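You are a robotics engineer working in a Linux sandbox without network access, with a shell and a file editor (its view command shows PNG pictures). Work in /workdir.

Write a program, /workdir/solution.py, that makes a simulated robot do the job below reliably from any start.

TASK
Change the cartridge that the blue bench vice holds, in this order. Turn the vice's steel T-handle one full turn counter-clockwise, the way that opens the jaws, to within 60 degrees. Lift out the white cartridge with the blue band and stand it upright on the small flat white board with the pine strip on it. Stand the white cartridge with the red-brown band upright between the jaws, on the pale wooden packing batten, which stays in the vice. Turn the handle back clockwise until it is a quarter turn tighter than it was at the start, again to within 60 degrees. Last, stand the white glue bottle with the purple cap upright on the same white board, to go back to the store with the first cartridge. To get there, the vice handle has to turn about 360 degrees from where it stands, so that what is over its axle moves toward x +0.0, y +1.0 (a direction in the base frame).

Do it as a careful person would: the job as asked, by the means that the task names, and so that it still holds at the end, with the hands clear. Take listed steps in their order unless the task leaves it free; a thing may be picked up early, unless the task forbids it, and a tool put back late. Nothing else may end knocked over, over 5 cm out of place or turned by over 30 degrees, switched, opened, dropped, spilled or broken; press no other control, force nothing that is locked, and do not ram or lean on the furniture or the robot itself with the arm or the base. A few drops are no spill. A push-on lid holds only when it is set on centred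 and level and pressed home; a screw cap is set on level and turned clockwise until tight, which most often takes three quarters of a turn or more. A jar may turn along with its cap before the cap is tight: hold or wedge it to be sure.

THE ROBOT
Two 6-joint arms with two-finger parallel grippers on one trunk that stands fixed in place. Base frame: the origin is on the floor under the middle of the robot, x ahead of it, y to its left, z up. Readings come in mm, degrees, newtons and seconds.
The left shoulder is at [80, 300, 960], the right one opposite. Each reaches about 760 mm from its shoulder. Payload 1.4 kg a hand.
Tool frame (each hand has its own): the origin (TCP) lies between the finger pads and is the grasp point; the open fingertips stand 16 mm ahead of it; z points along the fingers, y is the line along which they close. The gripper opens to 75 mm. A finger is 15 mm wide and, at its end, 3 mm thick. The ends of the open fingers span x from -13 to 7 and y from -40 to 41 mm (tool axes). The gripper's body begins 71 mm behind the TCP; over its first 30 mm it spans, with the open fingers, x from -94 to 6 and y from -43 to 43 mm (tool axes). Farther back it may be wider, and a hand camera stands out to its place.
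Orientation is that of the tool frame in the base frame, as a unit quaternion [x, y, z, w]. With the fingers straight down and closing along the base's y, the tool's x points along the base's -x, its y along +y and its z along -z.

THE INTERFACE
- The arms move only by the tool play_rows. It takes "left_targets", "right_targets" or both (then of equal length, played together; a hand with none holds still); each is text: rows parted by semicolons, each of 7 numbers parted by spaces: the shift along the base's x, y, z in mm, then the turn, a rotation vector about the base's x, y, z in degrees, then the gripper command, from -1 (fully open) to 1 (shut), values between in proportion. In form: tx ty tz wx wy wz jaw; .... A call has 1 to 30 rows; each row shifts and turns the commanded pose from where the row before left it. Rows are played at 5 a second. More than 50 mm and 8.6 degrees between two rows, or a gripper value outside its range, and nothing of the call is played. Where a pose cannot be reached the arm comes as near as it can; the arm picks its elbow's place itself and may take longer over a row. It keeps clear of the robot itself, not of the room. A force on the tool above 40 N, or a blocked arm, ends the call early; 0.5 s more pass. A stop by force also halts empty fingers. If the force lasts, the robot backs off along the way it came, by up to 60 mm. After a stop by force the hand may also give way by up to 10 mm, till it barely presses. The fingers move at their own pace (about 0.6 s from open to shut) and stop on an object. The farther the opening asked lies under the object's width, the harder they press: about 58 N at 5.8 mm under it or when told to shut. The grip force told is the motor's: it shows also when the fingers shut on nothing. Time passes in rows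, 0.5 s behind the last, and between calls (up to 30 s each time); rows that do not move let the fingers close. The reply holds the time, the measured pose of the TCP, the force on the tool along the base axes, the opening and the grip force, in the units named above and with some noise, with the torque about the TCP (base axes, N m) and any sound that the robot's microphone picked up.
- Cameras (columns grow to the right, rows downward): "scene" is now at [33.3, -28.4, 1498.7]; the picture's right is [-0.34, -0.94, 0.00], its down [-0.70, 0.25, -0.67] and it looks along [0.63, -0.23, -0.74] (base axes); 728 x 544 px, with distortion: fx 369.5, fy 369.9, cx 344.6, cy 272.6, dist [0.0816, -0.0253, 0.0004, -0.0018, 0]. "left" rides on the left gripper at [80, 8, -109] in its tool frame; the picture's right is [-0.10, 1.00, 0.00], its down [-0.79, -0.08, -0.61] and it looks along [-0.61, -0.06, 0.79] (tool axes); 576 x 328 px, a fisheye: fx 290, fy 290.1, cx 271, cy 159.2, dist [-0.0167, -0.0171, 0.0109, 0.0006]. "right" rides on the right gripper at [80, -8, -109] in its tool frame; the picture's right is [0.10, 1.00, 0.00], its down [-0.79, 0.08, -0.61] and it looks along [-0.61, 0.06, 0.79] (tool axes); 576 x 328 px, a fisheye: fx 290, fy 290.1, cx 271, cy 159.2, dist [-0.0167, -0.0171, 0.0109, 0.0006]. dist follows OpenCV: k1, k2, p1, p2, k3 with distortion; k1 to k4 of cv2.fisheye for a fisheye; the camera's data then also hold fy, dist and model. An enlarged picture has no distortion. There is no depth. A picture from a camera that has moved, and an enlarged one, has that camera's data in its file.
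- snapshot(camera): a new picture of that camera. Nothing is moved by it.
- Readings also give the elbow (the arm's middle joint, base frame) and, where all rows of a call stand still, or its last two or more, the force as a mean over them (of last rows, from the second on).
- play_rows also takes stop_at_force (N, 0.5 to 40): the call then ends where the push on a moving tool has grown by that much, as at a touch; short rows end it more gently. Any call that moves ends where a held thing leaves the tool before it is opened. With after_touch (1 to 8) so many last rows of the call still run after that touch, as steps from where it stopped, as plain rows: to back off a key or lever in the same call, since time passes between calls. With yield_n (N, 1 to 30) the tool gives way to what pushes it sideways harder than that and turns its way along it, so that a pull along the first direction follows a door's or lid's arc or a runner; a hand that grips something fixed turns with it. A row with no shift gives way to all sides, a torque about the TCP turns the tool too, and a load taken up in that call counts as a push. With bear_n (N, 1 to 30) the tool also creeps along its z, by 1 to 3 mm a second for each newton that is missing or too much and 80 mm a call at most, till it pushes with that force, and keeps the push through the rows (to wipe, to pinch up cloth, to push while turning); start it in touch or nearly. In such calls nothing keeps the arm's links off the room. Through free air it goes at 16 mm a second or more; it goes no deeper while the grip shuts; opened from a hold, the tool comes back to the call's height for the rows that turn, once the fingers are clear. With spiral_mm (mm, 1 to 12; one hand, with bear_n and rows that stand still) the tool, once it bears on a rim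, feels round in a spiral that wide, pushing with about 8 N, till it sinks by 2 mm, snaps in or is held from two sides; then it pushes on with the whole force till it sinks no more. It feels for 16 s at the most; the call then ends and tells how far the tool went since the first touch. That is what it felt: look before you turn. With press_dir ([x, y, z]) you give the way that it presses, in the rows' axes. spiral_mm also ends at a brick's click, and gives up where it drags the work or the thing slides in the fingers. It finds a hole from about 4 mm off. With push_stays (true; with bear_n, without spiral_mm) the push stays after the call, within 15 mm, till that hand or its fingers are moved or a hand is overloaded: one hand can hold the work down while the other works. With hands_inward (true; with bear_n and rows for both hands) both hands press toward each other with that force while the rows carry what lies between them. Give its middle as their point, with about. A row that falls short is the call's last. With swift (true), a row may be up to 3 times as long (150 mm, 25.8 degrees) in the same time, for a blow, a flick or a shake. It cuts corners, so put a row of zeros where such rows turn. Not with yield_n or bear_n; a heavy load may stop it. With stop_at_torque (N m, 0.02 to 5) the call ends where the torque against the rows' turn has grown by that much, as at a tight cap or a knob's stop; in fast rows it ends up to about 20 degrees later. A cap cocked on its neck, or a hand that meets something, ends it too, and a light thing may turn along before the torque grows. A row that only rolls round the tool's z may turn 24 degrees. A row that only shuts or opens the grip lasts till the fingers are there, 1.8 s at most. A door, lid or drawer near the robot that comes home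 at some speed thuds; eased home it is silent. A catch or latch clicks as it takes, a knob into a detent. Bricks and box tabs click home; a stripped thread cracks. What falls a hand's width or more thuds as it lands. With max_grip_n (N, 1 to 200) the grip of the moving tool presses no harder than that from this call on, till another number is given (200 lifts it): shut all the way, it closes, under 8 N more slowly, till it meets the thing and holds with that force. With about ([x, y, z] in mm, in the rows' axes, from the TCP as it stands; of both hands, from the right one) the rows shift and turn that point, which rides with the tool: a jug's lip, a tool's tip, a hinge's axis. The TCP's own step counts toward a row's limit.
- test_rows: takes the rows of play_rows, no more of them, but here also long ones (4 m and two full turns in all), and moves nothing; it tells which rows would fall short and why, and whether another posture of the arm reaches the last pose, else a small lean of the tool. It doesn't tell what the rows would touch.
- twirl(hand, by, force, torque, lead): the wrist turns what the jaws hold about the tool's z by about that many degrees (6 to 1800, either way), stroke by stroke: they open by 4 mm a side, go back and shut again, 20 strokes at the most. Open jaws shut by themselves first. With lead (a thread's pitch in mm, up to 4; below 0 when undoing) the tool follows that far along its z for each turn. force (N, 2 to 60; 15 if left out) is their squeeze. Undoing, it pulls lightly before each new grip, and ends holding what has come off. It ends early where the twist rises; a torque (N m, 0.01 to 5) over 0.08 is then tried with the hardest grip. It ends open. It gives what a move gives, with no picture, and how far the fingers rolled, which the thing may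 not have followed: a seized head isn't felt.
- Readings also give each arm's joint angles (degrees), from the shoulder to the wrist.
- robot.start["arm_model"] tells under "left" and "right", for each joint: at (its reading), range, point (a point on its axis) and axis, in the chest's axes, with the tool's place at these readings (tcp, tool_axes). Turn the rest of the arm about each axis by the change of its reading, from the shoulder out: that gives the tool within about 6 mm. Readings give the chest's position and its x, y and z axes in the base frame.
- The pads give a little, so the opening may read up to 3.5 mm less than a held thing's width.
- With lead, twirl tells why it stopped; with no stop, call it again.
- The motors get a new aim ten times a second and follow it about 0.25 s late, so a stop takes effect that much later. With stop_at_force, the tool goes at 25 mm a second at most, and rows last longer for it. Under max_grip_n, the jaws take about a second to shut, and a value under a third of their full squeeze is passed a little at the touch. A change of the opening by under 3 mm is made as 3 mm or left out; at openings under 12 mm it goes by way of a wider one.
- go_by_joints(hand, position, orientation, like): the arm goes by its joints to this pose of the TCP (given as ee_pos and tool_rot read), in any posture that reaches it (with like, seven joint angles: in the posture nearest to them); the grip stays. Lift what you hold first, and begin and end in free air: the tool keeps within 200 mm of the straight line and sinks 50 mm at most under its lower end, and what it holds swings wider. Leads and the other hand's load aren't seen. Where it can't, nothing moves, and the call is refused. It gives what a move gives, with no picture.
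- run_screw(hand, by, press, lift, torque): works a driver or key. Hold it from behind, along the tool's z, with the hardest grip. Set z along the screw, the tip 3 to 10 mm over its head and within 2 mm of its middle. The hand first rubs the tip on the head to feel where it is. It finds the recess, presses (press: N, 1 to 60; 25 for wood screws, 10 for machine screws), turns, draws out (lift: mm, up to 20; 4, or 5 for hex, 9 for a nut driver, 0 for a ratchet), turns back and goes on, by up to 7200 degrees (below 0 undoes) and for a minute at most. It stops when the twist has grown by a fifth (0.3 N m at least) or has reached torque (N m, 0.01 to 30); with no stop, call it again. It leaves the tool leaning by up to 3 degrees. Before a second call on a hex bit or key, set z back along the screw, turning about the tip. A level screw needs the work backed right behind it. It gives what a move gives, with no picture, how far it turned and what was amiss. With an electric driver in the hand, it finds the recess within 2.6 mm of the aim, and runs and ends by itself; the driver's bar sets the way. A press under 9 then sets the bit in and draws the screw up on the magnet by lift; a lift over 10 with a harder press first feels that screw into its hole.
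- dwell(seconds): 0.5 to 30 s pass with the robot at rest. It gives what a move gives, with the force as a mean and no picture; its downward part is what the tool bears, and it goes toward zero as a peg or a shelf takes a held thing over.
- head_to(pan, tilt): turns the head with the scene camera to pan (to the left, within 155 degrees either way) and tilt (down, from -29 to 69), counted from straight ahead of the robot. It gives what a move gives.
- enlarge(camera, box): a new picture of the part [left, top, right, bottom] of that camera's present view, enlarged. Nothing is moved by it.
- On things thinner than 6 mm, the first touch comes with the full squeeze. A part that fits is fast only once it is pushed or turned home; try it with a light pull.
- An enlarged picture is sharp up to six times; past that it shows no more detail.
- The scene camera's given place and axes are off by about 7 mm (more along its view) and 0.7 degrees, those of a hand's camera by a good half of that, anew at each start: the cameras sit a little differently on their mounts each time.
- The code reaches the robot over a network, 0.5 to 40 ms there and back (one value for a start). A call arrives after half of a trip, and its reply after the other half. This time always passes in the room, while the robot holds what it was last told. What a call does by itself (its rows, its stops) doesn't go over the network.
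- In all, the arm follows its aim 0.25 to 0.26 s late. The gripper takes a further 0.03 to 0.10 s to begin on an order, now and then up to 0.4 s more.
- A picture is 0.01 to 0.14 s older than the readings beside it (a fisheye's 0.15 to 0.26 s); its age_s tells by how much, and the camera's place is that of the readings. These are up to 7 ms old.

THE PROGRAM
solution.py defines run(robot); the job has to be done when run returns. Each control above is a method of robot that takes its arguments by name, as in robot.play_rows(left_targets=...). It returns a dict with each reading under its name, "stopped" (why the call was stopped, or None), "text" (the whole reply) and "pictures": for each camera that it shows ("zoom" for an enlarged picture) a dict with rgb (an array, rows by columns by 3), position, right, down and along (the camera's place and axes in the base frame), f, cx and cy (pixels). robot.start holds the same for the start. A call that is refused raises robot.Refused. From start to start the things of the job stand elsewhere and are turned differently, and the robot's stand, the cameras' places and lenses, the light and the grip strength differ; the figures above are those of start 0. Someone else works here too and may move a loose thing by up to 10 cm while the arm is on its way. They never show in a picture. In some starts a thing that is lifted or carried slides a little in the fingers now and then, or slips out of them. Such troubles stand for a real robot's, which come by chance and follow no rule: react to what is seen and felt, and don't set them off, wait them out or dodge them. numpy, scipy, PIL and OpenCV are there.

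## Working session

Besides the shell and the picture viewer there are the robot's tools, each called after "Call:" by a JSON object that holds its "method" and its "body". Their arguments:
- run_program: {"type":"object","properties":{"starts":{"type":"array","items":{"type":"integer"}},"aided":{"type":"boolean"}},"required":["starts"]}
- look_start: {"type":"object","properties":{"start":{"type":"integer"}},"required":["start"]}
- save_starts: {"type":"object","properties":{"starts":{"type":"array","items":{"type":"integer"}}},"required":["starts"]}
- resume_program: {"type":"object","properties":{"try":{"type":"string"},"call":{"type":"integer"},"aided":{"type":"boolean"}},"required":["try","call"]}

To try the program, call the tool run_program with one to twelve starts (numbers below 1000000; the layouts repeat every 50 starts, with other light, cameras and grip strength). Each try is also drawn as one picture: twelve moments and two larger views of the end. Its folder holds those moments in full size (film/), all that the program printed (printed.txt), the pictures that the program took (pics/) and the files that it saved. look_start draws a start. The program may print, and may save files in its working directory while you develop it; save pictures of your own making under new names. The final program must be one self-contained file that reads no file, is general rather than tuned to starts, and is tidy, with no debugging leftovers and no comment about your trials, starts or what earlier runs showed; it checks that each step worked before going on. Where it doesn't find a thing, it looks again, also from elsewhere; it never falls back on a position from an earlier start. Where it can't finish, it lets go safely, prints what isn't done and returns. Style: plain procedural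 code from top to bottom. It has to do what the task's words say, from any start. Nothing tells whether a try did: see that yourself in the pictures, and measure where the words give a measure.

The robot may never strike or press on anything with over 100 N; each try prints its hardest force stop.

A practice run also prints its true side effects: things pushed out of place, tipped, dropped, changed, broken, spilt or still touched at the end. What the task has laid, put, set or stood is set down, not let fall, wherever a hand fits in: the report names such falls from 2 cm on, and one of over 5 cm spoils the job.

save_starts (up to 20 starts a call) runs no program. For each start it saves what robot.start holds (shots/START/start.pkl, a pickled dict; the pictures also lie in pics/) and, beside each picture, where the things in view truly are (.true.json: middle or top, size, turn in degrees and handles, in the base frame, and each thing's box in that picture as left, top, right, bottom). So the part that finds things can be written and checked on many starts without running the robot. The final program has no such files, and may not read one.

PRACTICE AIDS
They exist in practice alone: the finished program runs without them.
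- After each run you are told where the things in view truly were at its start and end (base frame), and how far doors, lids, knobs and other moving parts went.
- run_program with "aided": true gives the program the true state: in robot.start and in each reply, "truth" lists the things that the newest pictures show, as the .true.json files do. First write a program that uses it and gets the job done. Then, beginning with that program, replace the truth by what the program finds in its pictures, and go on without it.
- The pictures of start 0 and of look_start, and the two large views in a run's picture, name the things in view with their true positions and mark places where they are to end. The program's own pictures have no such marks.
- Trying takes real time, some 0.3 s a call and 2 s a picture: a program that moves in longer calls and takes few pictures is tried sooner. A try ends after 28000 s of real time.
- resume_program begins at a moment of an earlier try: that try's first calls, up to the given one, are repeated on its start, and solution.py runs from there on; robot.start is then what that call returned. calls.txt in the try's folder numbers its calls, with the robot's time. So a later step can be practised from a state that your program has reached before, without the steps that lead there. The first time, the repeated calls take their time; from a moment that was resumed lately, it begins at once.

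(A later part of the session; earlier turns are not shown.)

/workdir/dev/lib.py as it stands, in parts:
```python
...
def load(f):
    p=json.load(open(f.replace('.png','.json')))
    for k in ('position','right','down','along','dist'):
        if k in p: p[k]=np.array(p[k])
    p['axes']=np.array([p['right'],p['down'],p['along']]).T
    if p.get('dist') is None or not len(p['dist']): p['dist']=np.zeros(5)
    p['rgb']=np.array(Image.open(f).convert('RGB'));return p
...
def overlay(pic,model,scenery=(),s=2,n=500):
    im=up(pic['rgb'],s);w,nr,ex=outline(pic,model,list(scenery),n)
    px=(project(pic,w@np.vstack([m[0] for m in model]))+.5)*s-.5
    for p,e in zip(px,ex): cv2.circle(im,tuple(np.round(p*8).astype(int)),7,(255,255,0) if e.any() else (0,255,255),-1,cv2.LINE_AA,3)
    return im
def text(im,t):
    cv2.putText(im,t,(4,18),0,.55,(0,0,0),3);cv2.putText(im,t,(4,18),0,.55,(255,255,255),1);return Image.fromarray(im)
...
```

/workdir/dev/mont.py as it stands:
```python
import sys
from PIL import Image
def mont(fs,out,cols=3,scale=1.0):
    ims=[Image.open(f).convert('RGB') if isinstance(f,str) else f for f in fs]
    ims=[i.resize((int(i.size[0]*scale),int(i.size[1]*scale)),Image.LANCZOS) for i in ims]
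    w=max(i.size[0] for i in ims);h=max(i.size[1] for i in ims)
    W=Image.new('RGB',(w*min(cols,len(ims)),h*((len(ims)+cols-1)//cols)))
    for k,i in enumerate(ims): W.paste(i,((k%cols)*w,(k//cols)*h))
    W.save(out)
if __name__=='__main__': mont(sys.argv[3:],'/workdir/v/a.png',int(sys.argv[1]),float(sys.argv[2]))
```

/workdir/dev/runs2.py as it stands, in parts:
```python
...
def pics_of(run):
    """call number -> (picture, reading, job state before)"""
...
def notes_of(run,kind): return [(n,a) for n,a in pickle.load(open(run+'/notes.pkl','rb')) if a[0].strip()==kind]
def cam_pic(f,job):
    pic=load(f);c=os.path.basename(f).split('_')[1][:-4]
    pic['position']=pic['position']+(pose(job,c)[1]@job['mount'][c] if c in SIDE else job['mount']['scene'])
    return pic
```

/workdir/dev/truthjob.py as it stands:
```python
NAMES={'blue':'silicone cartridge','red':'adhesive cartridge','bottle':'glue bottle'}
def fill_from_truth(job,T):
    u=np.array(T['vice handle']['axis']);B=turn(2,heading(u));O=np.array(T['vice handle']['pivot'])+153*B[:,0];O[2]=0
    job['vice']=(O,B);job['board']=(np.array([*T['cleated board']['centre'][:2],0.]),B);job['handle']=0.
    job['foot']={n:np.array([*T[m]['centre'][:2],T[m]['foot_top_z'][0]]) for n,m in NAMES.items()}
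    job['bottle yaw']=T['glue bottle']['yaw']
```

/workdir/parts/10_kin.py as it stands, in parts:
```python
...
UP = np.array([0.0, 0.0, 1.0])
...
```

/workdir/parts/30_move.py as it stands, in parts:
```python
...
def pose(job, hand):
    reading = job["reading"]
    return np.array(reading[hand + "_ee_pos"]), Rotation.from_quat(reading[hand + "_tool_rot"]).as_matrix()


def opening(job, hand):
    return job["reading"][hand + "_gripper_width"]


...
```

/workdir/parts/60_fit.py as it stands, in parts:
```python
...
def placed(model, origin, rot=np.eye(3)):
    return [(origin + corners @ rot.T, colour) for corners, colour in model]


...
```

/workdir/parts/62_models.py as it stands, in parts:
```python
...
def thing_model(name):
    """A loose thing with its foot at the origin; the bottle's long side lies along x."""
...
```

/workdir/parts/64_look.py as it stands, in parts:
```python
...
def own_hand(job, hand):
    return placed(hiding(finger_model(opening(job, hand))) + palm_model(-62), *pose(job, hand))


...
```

View /workdir/v/a.png

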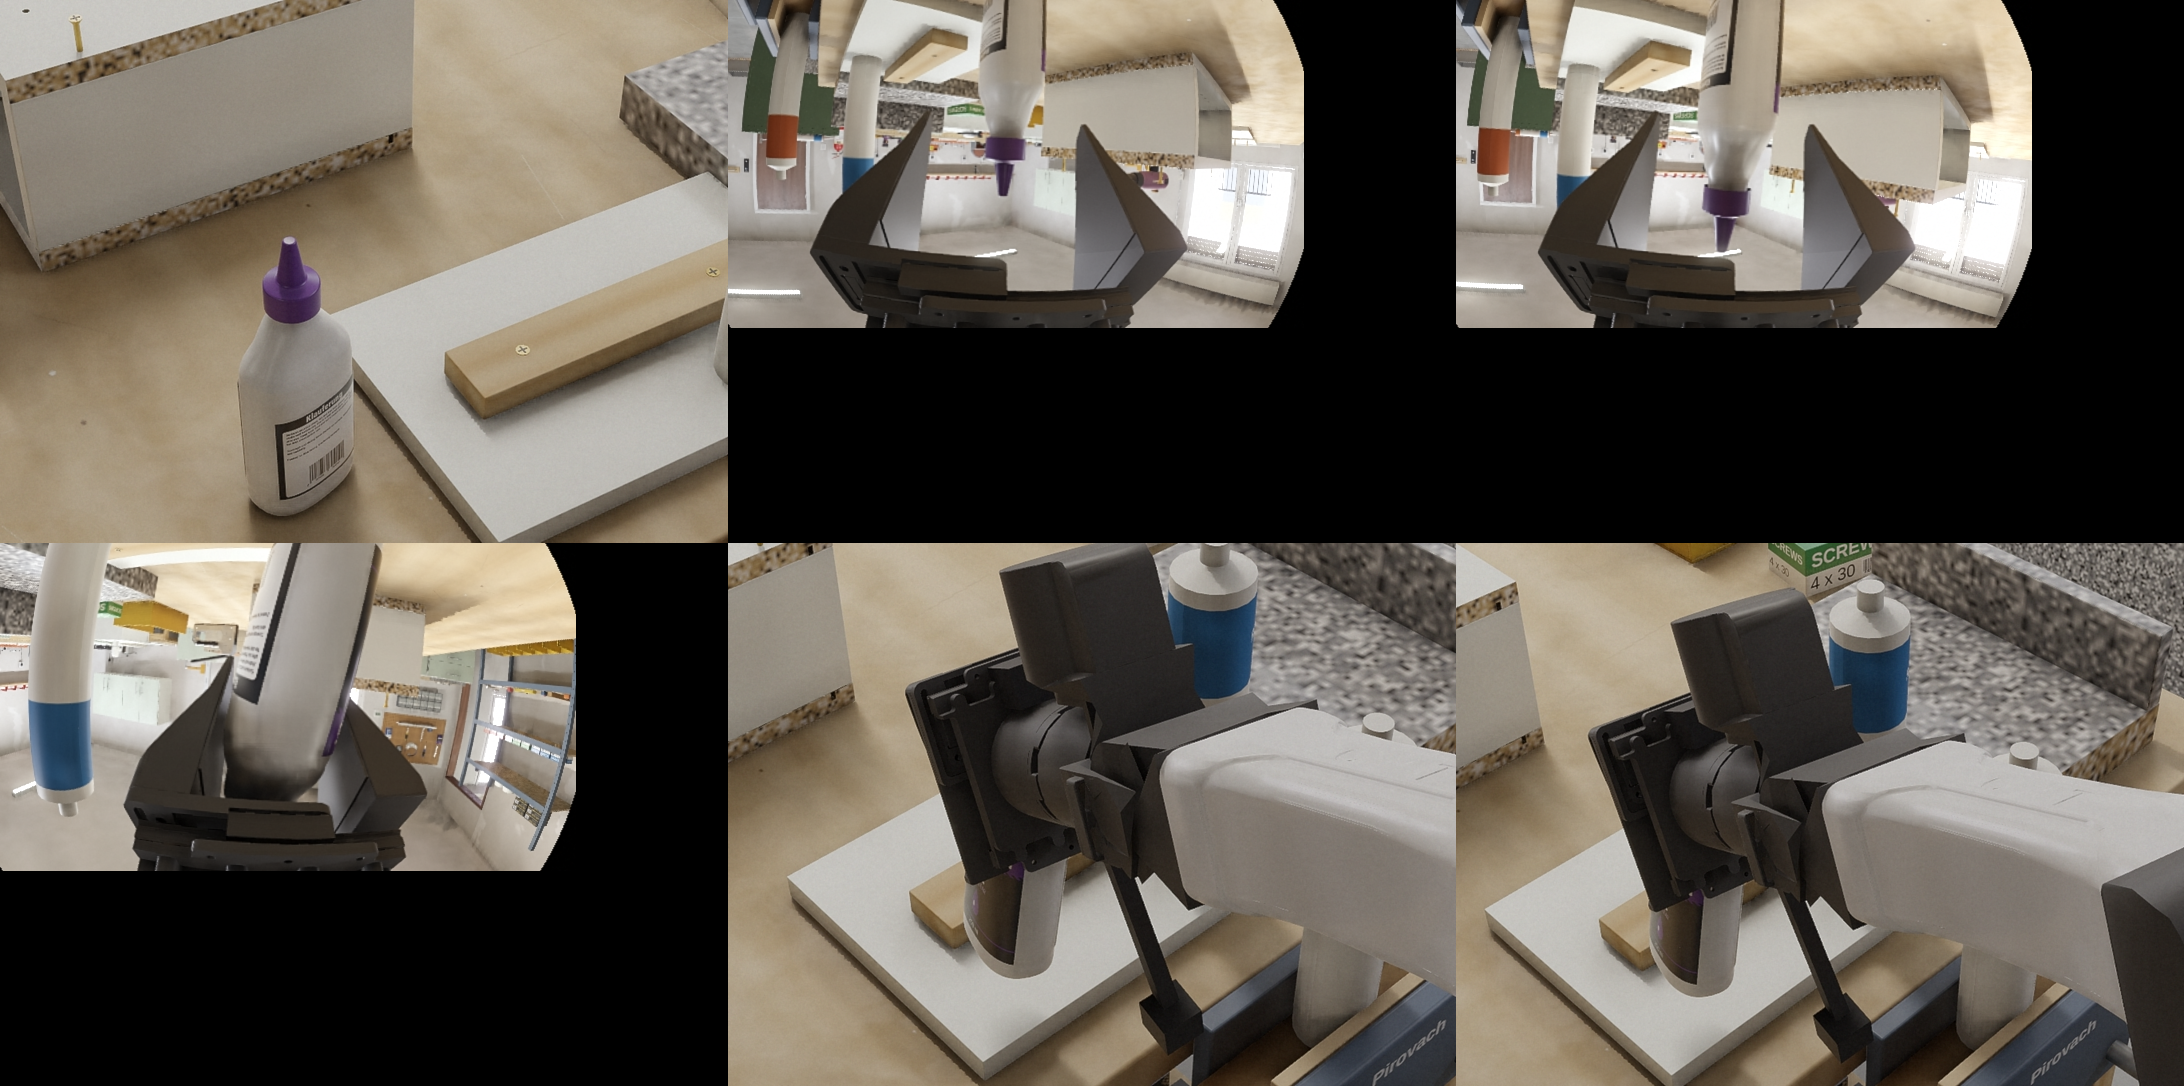

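```bash
cd /workdir; for s in 1 14 63 64; do echo == $s; cut -c1-200 runs/012_start$s/notes.txt | grep -E "hand (left|right) (blue|red|bottle)|gripped|carry|held|lower|stands off|SOUND|STOP|stroke|cpu|^[0-9]+ (blue|red|bottle)" | sed 's/np.float64//g'; tail -5 runs/012_start$s/notes.txt; done
```

```text
== 1
26 stroke right 0 -0.34 39.66 -0.34
37 stroke right 40 -143.99 41.01 36.01
56 stroke right 16 -127.81 52.19 52.19
73 stroke right 16 -126.07 -1.07 233.93
100 blue {'merit': (49.175656408478766), 'hand': 'right', 'pitch': 16.0, 'yaw': (-22.625471361812888), 'slope': 16, 'spot': -105.0}
103 hand right blue [ 12.2   4.2 -14.8  -2.8   4.7   2.4   2.8] 0.59 True
106 hand right blue [ 11.9   4.3 -15.   -3.9   4.8   2.4   3.1] 0.52 True
109   gripped 45.10 [-18.8 -10.8 145.7 -26.   -4.9  -4.2]
110  carry blue [ 559.6 -437.6  877. ] -14.61 19 2
115 held right blue [ 11.9   4.3 -15. ] [ 12.4   9.9 -12.2  -0.7  -0.1] 0.32
120    lower 24.35 5.40 1.60
121    lower 24.13 1.10 -0.80
121    stands off [-2.8  2.  -0.2]
140 red {'merit': (44.835800118593006), 'hand': 'right', 'pitch': 24.0, 'yaw': (-4.965416346199746), 'slope': 24, 'spot': 1}
144 hand right red [10.8 -4.9 -7.1 -6.2  3.6  0.6  2. ] 0.52 True
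147 hand right red [ 8.1 -5.  -6.8 -6.2  3.   0.8  4. ] 0.55 True
149   gripped 45.90 [ 41.9  29.5  78.1  20.  -43.5  20.5]
150  carry red [ 409.3 -455.6  823. ] -24.20 26 2
155 held right red [ 8.1 -5.  -6.8] [  6.4   3.4 -10.6  -0.4  -0.1] 0.71
166    lower 18.48 3.50 1.60
167    lower 17.35 4.20 -0.80
168    lower 17.50 0.70 -3.20
168    stands off [-3.3  4.2 -2. ]
179 stroke right 16 14.26 -130.74 374.26
194 stroke right 40 49.77 -150.23 229.77
212 stroke right 0 28.20 -91.80 28.20
239 bottle {'merit': (39.93002941699385), 'hand': 'right', 'pitch': 34.0, 'yaw': (82.38177463063218), 'slope': 34, 'spot': 55.0}
243 hand right bottle [-0.4 13.1 -2.7 -1.6  0.  -0.   3.1] 0.56 True
245 hand right bottle [ 0.3 15.1 -4.5 -1.9  1.3 -0.4  0.2] 0.49 True
249   gripped 39.60 [ 10.9  29.6  88.7  39.7  50.3 -60.3]
251  carry bottle [ 555.6 -277.8  877. ] 4.30 36 2
257 held right bottle [ 0.3 15.1 -4.5] [-1.4  1.6 -2.7  1.6 -0.7] 0.54
261    lower 15.19 12.70 1.32
262    lower 14.45 1.50 -0.66
262    stands off [-9.5  1.3 -7.9]
273 cpu 73.81
267 board [ 623.2 -333.3   -0.4] [ 623.2 -333.1   -0.6] 0.69
269 stands blue [ 556.4 -441.6  877. ] [-0.3  0.8  3.2] 0.52 True
271 stands red [ 410.7 -461.3  823. ] [0.  0.1 3.6] 0.69 True
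273 stands bottle [ 546.1 -276.5  877. ] [-7.2  4.3 -4.5] 0.62 True
273 cpu 73.81
== 14
26 stroke right 24 -0.18 29.82 -0.18
39 stroke right 32 -151.56 18.44 28.44
59 stroke right 16 -127.12 17.88 52.88
77 stroke right 40 -158.89 -143.89 201.11
87 stroke right 24 -144.25 0.75 215.75
114 blue {'merit': (46.664960385138656), 'hand': 'right', 'pitch': 24.0, 'yaw': (-32.593793077696716), 'slope': 24, 'spot': 105.0}
117 hand right blue [  5.4  11.  -17.9  -2.5   4.1   0.9  -0.3] 0.60 True
119 hand right blue [  2.2  10.5 -15.7  -2.8   5.1   1.    0.4] 0.55 True
122   gripped 45.10 [-28.1 -16.6 143.2  -9.7  -6.2  -2.6]
123  carry blue [ 516.3 -305.1  877. ] 8.18 27 1
129 held right blue [  2.2  10.5 -15.7] [  2.2   9.5 -15.5  -1.4  -1.9] 0.62
133    lower 19.40 4.80 1.60
134    lower 19.59 0.50 -0.80
134    stands off [-6.1  1.   0.5]
153 red {'merit': (28.132958574681094), 'hand': 'right', 'pitch': 40.0, 'yaw': (67.26468381336612), 'slope': 40, 'spot': 1}
155 hand right red [-7.2  2.4 -8.7 -1.9  0.3  0.9  0.8] 0.70 True
160 hand right red [-5.5  5.  -8.7 -1.5  0.5  1.  -0.1] 0.66 True
163   gripped 46.20 [ 14.4  20.9  81.1  43.1  36.4 -41. ]
164  carry red [ 364.5 -502.2  823. ] -33.40 41 2
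170 held right red [-5.5  5.  -8.7] [-10.8  -3.2 -10.1   3.7  -1.7] 0.67
179    lower 13.52 5.50 1.60
180    lower 13.60 1.70 -0.80
180    stands off [-1.5  1.1 -0.1]
191 stroke right 24 -3.89 -143.89 356.11
207 stroke right 40 -145.08 -160.08 214.92
218 stroke right 24 16.52 -143.48 196.52
239 stroke right 40 -142.60 -157.60 37.40
251 stroke right -8 19.24 -90.76 19.24
278 bottle {'merit': (36.75964739350808), 'hand': 'right', 'pitch': 28.0, 'yaw': (-23.972969082031547), 'slope': 28, 'spot': -55.0}
281 hand right bottle [ 7.9 -2.3 -8.5 -6.8  3.4 -1.5 -3.8] 0.51 True
285 hand right bottle [ 7.  -6.5 -3.7 -7.4  4.  -1.4  9.5] 0.43 True
288   gripped 39.60 [ 26.9  14.  118.7   1.4 -46.6  25. ]
289  carry bottle [ 511.  -465.2  877. ] -35.55 53 2
295 held right bottle [ 7.  -6.5 -3.7] [ 7.  -6.5 -3.7  0.   0. ] 0.00
299    lower 15.31 6.40 1.32
300    lower 14.55 0.50 -0.66
300    stands off [-5.4  1.5 -2.3]
311 cpu 74.93
305 board [ 578.7 -409.8    0.3] [ 578.9 -409.7    0.5] 0.69
307 stands blue [ 513.9 -305.6  877. ] [ 0.1  0.1 -1.4] 0.67 True
309 stands red [ 368.4 -517.8  823. ] [ 0.   0.1 13.4] 0.68 True
311 stands bottle [ 505.5 -463.7  877. ] [  2.8 -13.6 133.8] 0.52 True
311 cpu 74.93
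== 63
26 stroke right -24 -0.33 94.67 -0.33
43 stroke right -32 -86.69 103.31 93.31
63 stroke right -32 -76.32 -1.32 283.68
88 blue {'merit': (41.61540486707405), 'hand': 'left', 'pitch': 8.0, 'yaw': (-28.057400926271857), 'slope': 8, 'spot': 0.0}
92 hand left blue [-6.4  3.4 13.1 -1.8 -2.3 -0.9 -2.2] 0.61 True
95 hand left blue [-6.7  4.2 13.2 -1.8 -2.5 -1.4 -3.1] 0.57 True
98   gripped 45.80 [-28.   49.2  70.1 -24.9  -0.1  -0.4]
100  carry blue [689.6 164.8 877. ] 3.12 4 1
105 held left blue [-6.7  4.2 13.2] [-8.4  5.2 16.4  1.  -3.1] 0.56
112    lower 29.36 10.90 1.60
113    lower 28.92 1.50 -0.80
113    stands off [-4.   1.  -4.9]
133 red {'merit': (44.82008744510944), 'hand': 'left', 'pitch': 8.0, 'yaw': (3.234711249164156), 'slope': 8, 'spot': 1}
136 hand left red [-5.8  1.3 11.2 -2.2 -4.6  1.3  2.8] 0.48 True
139 hand left red [-4.6  2.4 12.7 -0.8 -5.5  1.9  0.5] 0.47 True
142   gripped 44.60 [  4.   -9.8 144.1 -41.8  -0.8  -1. ]
143  carry red [676.2 -33.9 823. ] -43.46 3 1
148 held left red [-4.6  2.4 12.7] [10.8  5.8  8.9 -5.1  3.8] 0.46
162    lower 32.84 2.00 1.60
163    lower 32.81 2.20 -0.80
163    stands off [ 2.3 -6.1 10.3]
175 stroke right -24 -9.29 -84.29 350.71
190 stroke right -32 95.13 -74.87 275.13
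207 stroke right -24 105.68 -89.32 105.68
236 bottle {'merit': (43.40564623393903), 'hand': 'left', 'pitch': 34.0, 'yaw': (34.00900795827745), 'slope': 34, 'spot': 105.0}
238 hand left bottle [-2.3  4.9 12.  -1.2 -0.2 -0.5  0.5] 0.45 True
241 hand left bottle [-3.3  7.3 12.8 -1.4  0.1 -0.1 -0.5] 0.39 True
243   gripped 39.10 [  6.8  20.5 103.1   4.4  21.4 -17.4]
245  carry bottle [611.  235.2 877. ] -36.00 35 1
250 held left bottle [-3.3  7.3 12.8] [ 0.4  2.6 14.5  2.5  0.1] 0.46
256    lower 16.55 1.50 1.32
257    lower 16.76 0.90 -0.66
257    stands off [16.2 -2.2 23.6]
264  carry bottle [611.  235.2 877. ] -36.44 35 1
269 held left bottle [ 0.4  2.6 14.5] [-22.4  -3.5 -13.6  -1.3   3.9] 0.03
275    lower 16.09 1.40 1.32
276    lower 16.39 1.10 -0.66
276    stands off [11.1 -1.6 23.8]
282  carry bottle [611.  235.2 877. ] -36.44 35 1
287 held left bottle [ 0.4  2.6 14.5] [ 4.2  0.4 27.4  3.6 -0.4] 0.43
295    lower 15.01 0.80 1.32
296    lower 15.64 1.10 -0.66
296    stands off [ 5.1 -0.  11.8]
307 cpu 65.90
301 board [733.2 208.7  44.9] [733.1 208.5  44.9] 0.63
303 stands blue [686.9 167.5 877. ] [-0.3  0.   1.8] 0.60 True
305 stands red [684.1 -37.3 823. ] [-0.3 -0.   2.7] 0.68 True
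307 stands bottle [616.1 235.1 877. ] [ -4.5   7.9 145.2] 0.57 True
307 cpu 65.90
== 64
26 stroke right 24 -1.45 23.55 -1.45
37 stroke right 32 -155.73 24.27 24.27
58 stroke right 16 -129.11 20.89 50.89
74 stroke right 40 -156.89 -141.89 203.11
86 stroke right 24 -138.24 -3.24 221.76
113 blue {'merit': (46.370647273270464), 'hand': 'right', 'pitch': 24.0, 'yaw': (-46.265124179981505), 'slope': 24, 'spot': 105.0}
116 hand right blue [  6.   -3.6 -19.   -4.4   3.9   0.1   1.9] 0.56 True
118 hand right blue [  6.7  -6.7 -15.6  -3.8   5.1   0.4  -1.2] 0.53 True
121   gripped 45.60 [-21.8 -14.6 142.9 -11.1 -24.5   5. ]
122  carry blue [ 505.1 -292.3  877. ] 15.12 24 1
127 held right blue [  6.7  -6.7 -15.6] [ 11.7   5.2 -14.1  -2.3  -1.6] 0.59
131    lower 20.44 10.60 1.60
132    lower 19.30 0.50 -0.80
132    stands off [-7.   0.  -2.2]
151 red {'merit': (29.275811984020336), 'hand': 'right', 'pitch': 40.0, 'yaw': (68.74206005419393), 'slope': 40, 'spot': 1}
153 hand right red [  5.7  -2.  -10.   -1.2   0.8  -1.5  -1.2] 0.66 True
156 hand right red [ 7.7 -0.2 -9.6 -0.6  0.7 -1.8 -0.5] 0.55 True
159   gripped 46.00 [ 14.   22.4  79.7  44.3  38.5 -42.7]
160  carry red [ 358.9 -489.9  823. ] -31.80 41 2
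165 held right red [ 7.7 -0.2 -9.6] [ -2.3 -17.5 -12.6   4.1  -2.1] 0.67
178    lower 13.88 5.20 1.60
179    lower 13.83 0.70 -0.80
179    stands off [-0.7  0.5  1.1]
190 stroke right 24 2.58 -142.42 362.58
206 stroke right 40 -144.99 -159.99 215.01
220 stroke right 32 21.66 -153.34 201.66
238 stroke right 0 28.02 -91.98 28.02
267 bottle {'merit': (31.044736903674853), 'hand': 'right', 'pitch': 34.0, 'yaw': (-37.35644713398072), 'slope': 34, 'spot': -55.0}
271 hand right bottle [ 16.5 -17.9  -5.6  -5.7   4.2   0.1   2. ] 0.53 True
273 hand right bottle [ 14.6 -18.2  -2.2  -6.    4.4  -0.2  -2.9] 0.36 True
275   gripped 38.80 [ 27.4  20.4 103.4  28.4 -51.5  46.7]
277  carry bottle [ 498.8 -452.4  877. ] -35.63 58 2
283 held right bottle [ 14.6 -18.2  -2.2] [ 14.6 -18.2  -2.2   0.    0. ] 0.00
287    lower 14.55 8.90 1.32
288    lower 13.64 0.60 -0.66
288    stands off [-4.2  1.2 -2.1]
299 cpu 70.41
293 board [ 566.9 -397.6   -0.1] [ 567.  -397.4   -0.1] 0.68
295 stands blue [ 499.2 -292.   877. ] [-0.   0.2  0.3] 0.68 True
297 stands red [ 361.9 -501.2  823. ] [-0.2  0.1 -5.6] 0.67 True
299 stands bottle [ 494.5 -451.2  877. ] [ -2.3 -10.7 -33.9] 0.56 True
299 cpu 70.41
```

```bash
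cd /workdir; sed -n '/^236/,$p' runs/012_start63/notes.txt | cut -c1-200 | grep -v "^ \+\["; cat dev/runs2.py; python3 - <<'E'
import sys; sys.path.insert(0,'dev')
from runs2 import *
p=pics_of('runs/012_start63')
print([(k,v[0].split('/')[-1]) for k,v in p.items() if k>230])
E
```

```text
236 stands bottle [565.3 403.  860. ] [ 0.2 -0.1 38.3] 0.53 True
236 bottle {'merit': np.float64(43.40564623393903), 'hand': 'left', 'pitch': 34.0, 'yaw': np.float64(34.00900795827745), 'slope': 34, 'spot': 105.0}
238 hand left bottle [-2.3  4.9 12.  -1.2 -0.2 -0.5  0.5] 0.45 True
241 hand left bottle [-3.3  7.3 12.8 -1.4  0.1 -0.1 -0.5] 0.39 True
243   gripped 39.10 [  6.8  20.5 103.1   4.4  21.4 -17.4]
245  carry bottle [611.  235.2 877. ] -36.00 35 1
247    off [0.4 1.  2. ]
248 hover bottle left (array([56. ,  1.6, 44.5]), array([[-0.6,  0. ,  0.8],
250 held left bottle [-3.3  7.3 12.8] [ 0.4  2.6 14.5  2.5  0.1] 0.46
252 board [733.2 208.7  44.9] [733.2 208.3  44.9] 0.53
255    off [15.5 -2.8 20.1]
256    lower 16.55 1.50 1.32
257    lower 16.76 0.90 -0.66
257    stands off [16.2 -2.2 23.6]
264    off [ 2.  -0.3 -2.2]
264  carry bottle [611.  235.2 877. ] -36.44 35 1
266    off [ 1.1 -1.5 -1.8]
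267 hover bottle left (array([56. ,  1.6, 44.5]), array([[-0.6,  0. ,  0.8],
269 held left bottle [ 0.4  2.6 14.5] [-22.4  -3.5 -13.6  -1.3   3.9] 0.03
271 board [733.2 208.7  44.9] [733.4 208.7  44.9] 0.53
274    off [11.2 -2.1 20.4]
275    lower 16.09 1.40 1.32
276    lower 16.39 1.10 -0.66
276    stands off [11.1 -1.6 23.8]
282    off [ 1.2 -0.2 -2.6]
282  carry bottle [611.  235.2 877. ] -36.44 35 1
284    off [ 1.9 -0.9  1.6]
285 hover bottle left (array([56. ,  1.6, 44.5]), array([[-0.6,  0. ,  0.8],
287 held left bottle [ 0.4  2.6 14.5] [ 4.2  0.4 27.4  3.6 -0.4] 0.43
289 board [733.2 208.7  44.9] [733.4 208.5  44.8] 0.54
294    off [ 4.6 -0.4  7.8]
295    lower 15.01 0.80 1.32
296    lower 15.64 1.10 -0.66
296    stands off [ 5.1 -0.  11.8]
301 board [733.2 208.7  44.9] [733.1 208.5  44.9] 0.63
303 stands blue [686.9 167.5 877. ] [-0.3  0.   1.8] 0.60 True
305 stands red [684.1 -37.3 823. ] [-0.3 -0.   2.7] 0.68 True
307 stands bottle [616.1 235.1 877. ] [ -4.5   7.9 145.2] 0.57 True
307 cpu 65.90
from lib import *
exec(open('/workdir/dev/truthjob.py').read())
def pics_of(run):
    """call number -> (picture, reading, job state before)"""
    L=pickle.load(open(run+'/log.pkl','rb'));fs=sorted(f for f in glob.glob(run+'/pics/*.png') if not os.path.basename(f).startswith('000'))
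    fs.sort(key=lambda f:int(os.path.basename(f).split('_')[0]))
    out={};k=0;rd=None
    for i,(c,a,r,_,st) in enumerate(L):
        if 'left_ee_pos' in r: rd=r
        if c in('snapshot','enlarge'):
            out[i+1]=(fs[k],dict(st,reading=rd));k+=1
    assert k==len(fs)
    return out
def notes_of(run,kind): return [(n,a) for n,a in pickle.load(open(run+'/notes.pkl','rb')) if a[0].strip()==kind]
def cam_pic(f,job):
    pic=load(f);c=os.path.basename(f).split('_')[1][:-4]
    pic['position']=pic['position']+(pose(job,c)[1]@job['mount'][c] if c in SIDE else job['mount']['scene'])
    return pic
[(232, '266_zoom.png'), (234, '268_zoom.png'), (236, '270_zoom.png'), (238, '273_left.png'), (241, '276_left.png'), (248, '283_left.png'), (250, '285_zoom.png'), (252, '287_zoom.png'), (267, '303_left.png'), (269, '305_zoom.png'), (271, '307_zoom.png'), (285, '322_left.png'), (287, '324_zoom.png'), (289, '326_zoom.png'), (301, '339_zoom.png'), (303, '341_zoom.png'), (305, '343_zoom.png'), (307, '345_zoom.png')]
```

```bash
cd /workdir; P=runs/012_start63/pics; python3 dev/mont.py 3 1.0 $P/283_left.png $P/285_zoom.png $P/287_zoom.png $P/324_zoom.png $P/339_zoom.png $P/345_zoom.png; python3 - <<'E'
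import pickle,numpy as np
np.set_printoptions(precision=1,suppress=True,linewidth=200)
L=pickle.load(open('runs/012_start63/log.pkl','rb'))
for i in range(250,258):
    c,a,r,_,st=L[i]
    print(i+1,c,r.get('left_ee_pos'),r.get('left_ft_force'),r.get('left_joint angles'),r.get('left_gripper_width'))
print(L[255][4]['foot'])
E
```

```text
251 head_to [603.4, 244.4, 1007.3] [-5.0, -0.4, -3.7] [-1.4, 29.3, 0.0, 74.8, 28.0, 59.6, -23.3] 38.4
252 enlarge None None None None
253 play_rows [615.4, 239.8, 990.0] [-1.4, 0.9, 2.3] [-1.1, 30.3, 0.0, 79.2, 19.4, 59.2, -23.1] 38.4
254 play_rows [618.7, 238.7, 989.2] [3.9, 0.4, 6.0] [-1.0, 30.3, 0.0, 80.3, 16.9, 59.0, -22.1] 38.4
255 play_rows [617.8, 238.4, 988.4] [0.9, 0.5, 6.4] [-1.1, 29.8, 0.0, 81.6, 15.4, 58.8, -22.2] 38.4
256 play_rows [618.4, 238.7, 986.9] [-5.8, 0.8, 7.5] [-1.1, 30.0, 0.0, 81.5, 15.6, 58.9, -22.1] 38.4
257 play_rows [619.4, 239.2, 986.0] [-2.6, 1.2, 10.9] [-1.1, 30.5, 0.0, 80.6, 16.3, 59.1, -21.8] 38.4
258 play_rows [602.1, 237.0, 989.0] [-5.2, -0.2, -0.1] [-0.6, 30.0, 0.0, 77.2, 25.8, 59.9, -22.7] 38.4
{'blue': array([686.9, 167.5, 877. ]), 'red': array([684.1, -37.3, 823. ])}
```

View /workdir/v/a.png

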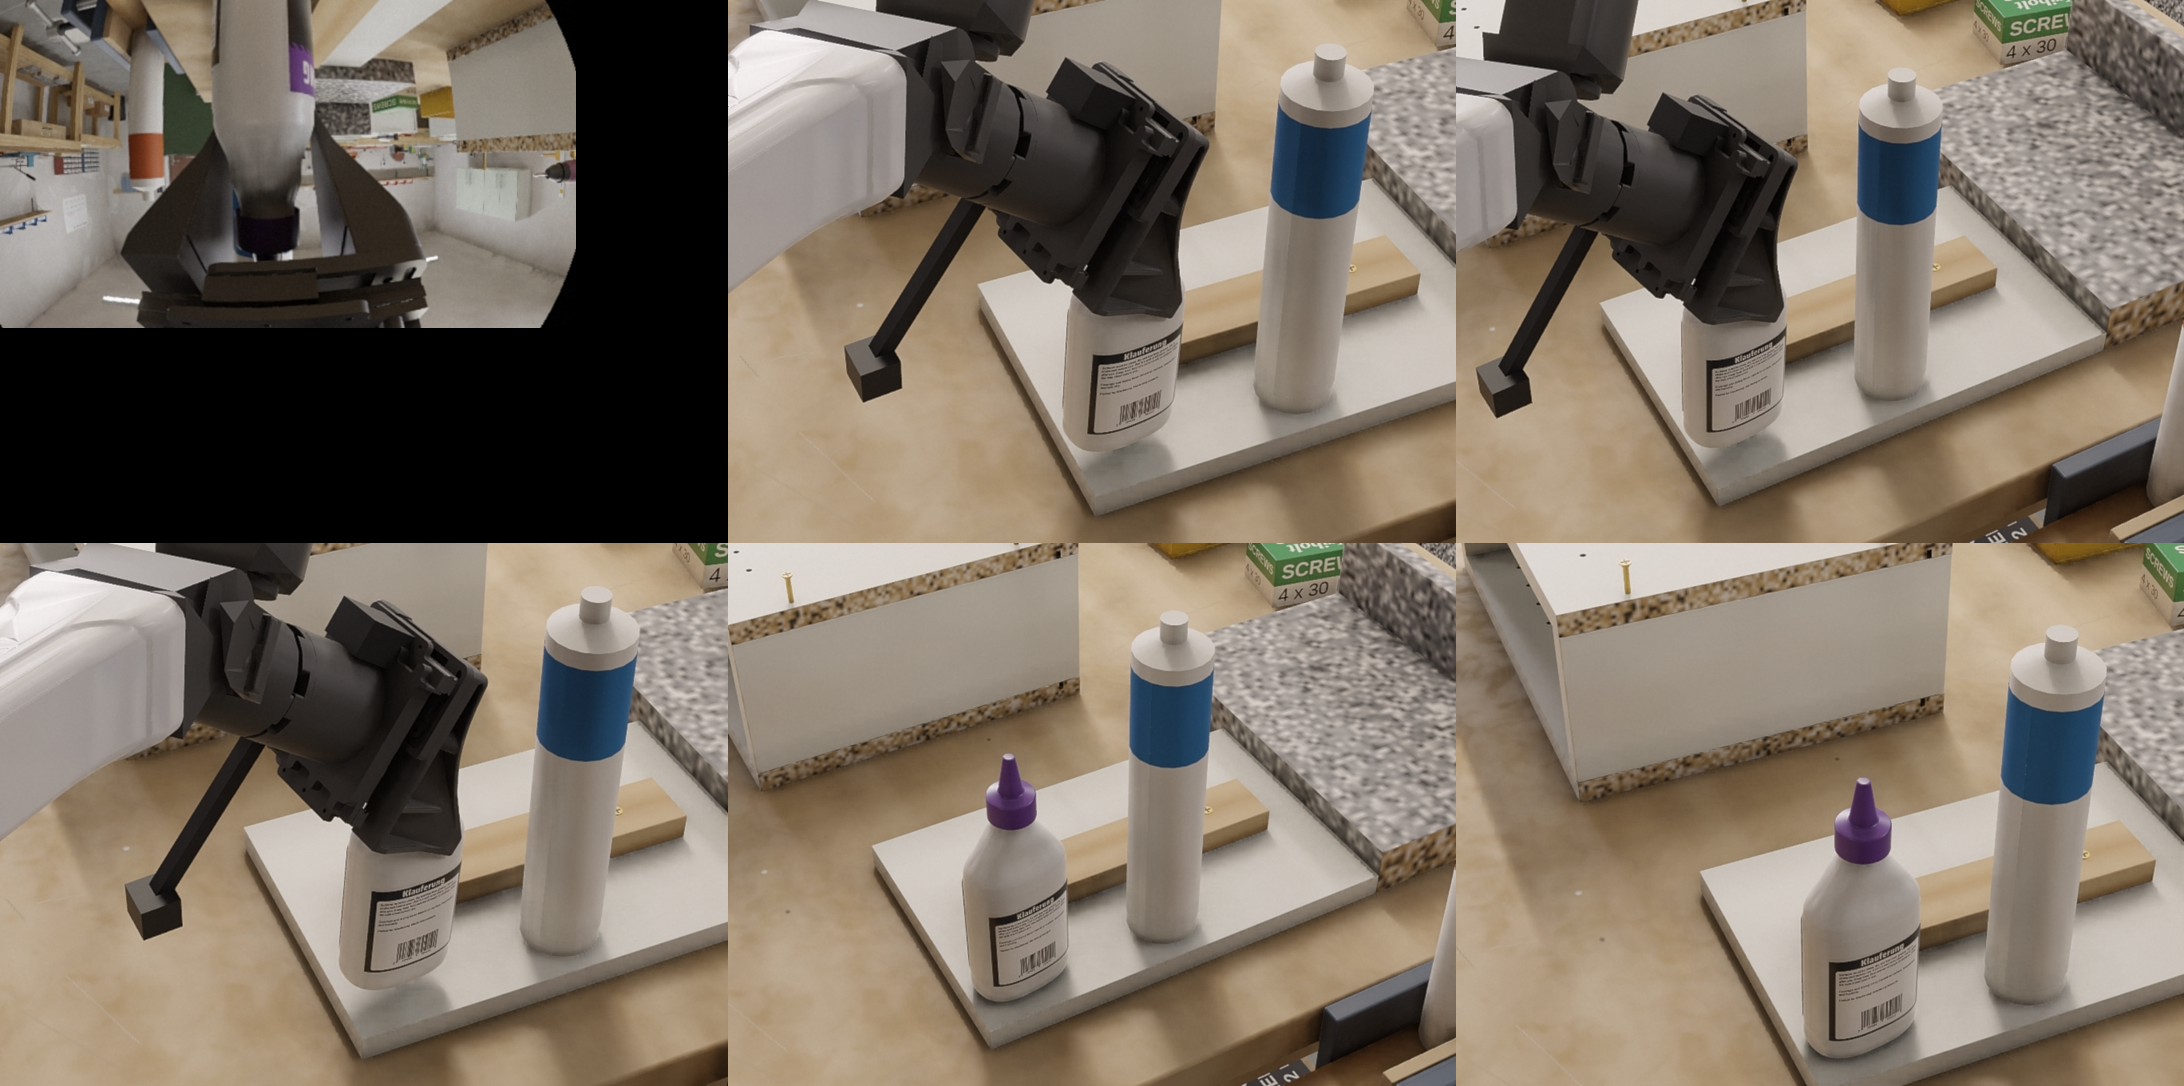

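```bash
cd /workdir; cat dev/lib.py; cat dev/truthjob.py | head -40; cat > dev/s6.py <<'E'
from runs2 import *
ims=[]
for run in sys.argv[1:]:
    P=pics_of(run)
    for n,a in notes_of(run,'hover'):
        _,name,hand,hold,foot=a
        f,job=P[n];pic=cam_pic(f,job);tcp,rot=pose(job,hand)
        up=hold[1].T@UP
        frame=rot@hold[1].T
        m=placed(thing_model(name),tcp+rot@hold[0],frame)
        im=overlay(pic,m,own_hand(job,hand))
        text(im,'%s %s %d w%.1f'%(run[-7:],name,n,opening(job,hand)))
        ims.append(im)
mont(ims,'v/a.png',3)
E
python3 dev/s6.py runs/012_start{1,7,14,63,64}
```

```text
import sys,json,pickle,glob,os
from PIL import Image
sys.path.insert(0,'/workdir/dev')
from mont import mont
for f in sorted(glob.glob('/workdir/parts/[1-8]*.py')): exec(compile(open(f).read(),f,'exec'))
np.set_printoptions(precision=1,suppress=True,linewidth=180)
def load(f):
    p=json.load(open(f.replace('.png','.json')))
    for k in ('position','right','down','along','dist'):
        if k in p: p[k]=np.array(p[k])
    p['axes']=np.array([p['right'],p['down'],p['along']]).T
    if p.get('dist') is None or not len(p['dist']): p['dist']=np.zeros(5)
    p['rgb']=np.array(Image.open(f).convert('RGB'));return p
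def up(rgb,s): return cv2.resize(rgb,None,fx=s,fy=s,interpolation=cv2.INTER_CUBIC)
def jac(hand,q):
    T,R=link_frames(hand,q)[3];J=np.zeros((6,6))
    for i in range(6):
        d=np.zeros(6);d[i]=0.01;T2,R2=link_frames(hand,q+d)[3]
        J[:3,i]=(T2-T)/np.radians(.01)/1000;J[3:,i]=spin_between(R,R2)/.01
    return J

def overlay(pic,model,scenery=(),s=2,n=500):
    im=up(pic['rgb'],s);w,nr,ex=outline(pic,model,list(scenery),n)
    px=(project(pic,w@np.vstack([m[0] for m in model]))+.5)*s-.5
    for p,e in zip(px,ex): cv2.circle(im,tuple(np.round(p*8).astype(int)),7,(255,255,0) if e.any() else (0,255,255),-1,cv2.LINE_AA,3)
    return im
def text(im,t):
    cv2.putText(im,t,(4,18),0,.55,(0,0,0),3);cv2.putText(im,t,(4,18),0,.55,(255,255,255),1);return Image.fromarray(im)
def note(*a): print(*a)
NAMES={'blue':'silicone cartridge','red':'adhesive cartridge','bottle':'glue bottle'}
def fill_from_truth(job,T):
    u=np.array(T['vice handle']['axis']);B=turn(2,heading(u));O=np.array(T['vice handle']['pivot'])+153*B[:,0];O[2]=0
    job['vice']=(O,B);job['board']=(np.array([*T['cleated board']['centre'][:2],0.]),B);job['handle']=0.
    job['foot']={n:np.array([*T[m]['centre'][:2],T[m]['foot_top_z'][0]]) for n,m in NAMES.items()}
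    job['bottle yaw']=T['glue bottle']['yaw']Traceback (most recent call last):
  File "/workdir/dev/s6.py", line 14, in <module>
    mont(ims,'v/a.png',3)
    ~~~~^^^^^^^^^^^^^^^^^
  File "/workdir/dev/mont.py", line 5, in mont
    ims=[i.resize((int(i.size[0]*scale),int(i.size[1]*scale)),Image.LANCZOS) for i in ims]
                       ~~~~~~^^^
TypeError: 'int' object is not subscriptable
```

```bash
cd /workdir; cat dev/mont.py; sed -i "s/        text(im,'%s/        im=text(im,'%s/; s/mont(ims,'v\/a.png',3)/mont(ims,'v\/a.png',3,0.55)/" dev/s6.py; python3 dev/s6.py runs/012_start{1,7,14,63,64}
```

```text
import sys
from PIL import Image
def mont(fs,out,cols=3,scale=1.0):
    ims=[Image.open(f).convert('RGB') if isinstance(f,str) else f for f in fs]
    ims=[i.resize((int(i.size[0]*scale),int(i.size[1]*scale)),Image.LANCZOS) for i in ims]
    w=max(i.size[0] for i in ims);h=max(i.size[1] for i in ims)
    W=Image.new('RGB',(w*min(cols,len(ims)),h*((len(ims)+cols-1)//cols)))
    for k,i in enumerate(ims): W.paste(i,((k%cols)*w,(k//cols)*h))
    W.save(out)
if __name__=='__main__': mont(sys.argv[3:],'/workdir/v/a.png',int(sys.argv[1]),float(sys.argv[2]))
```

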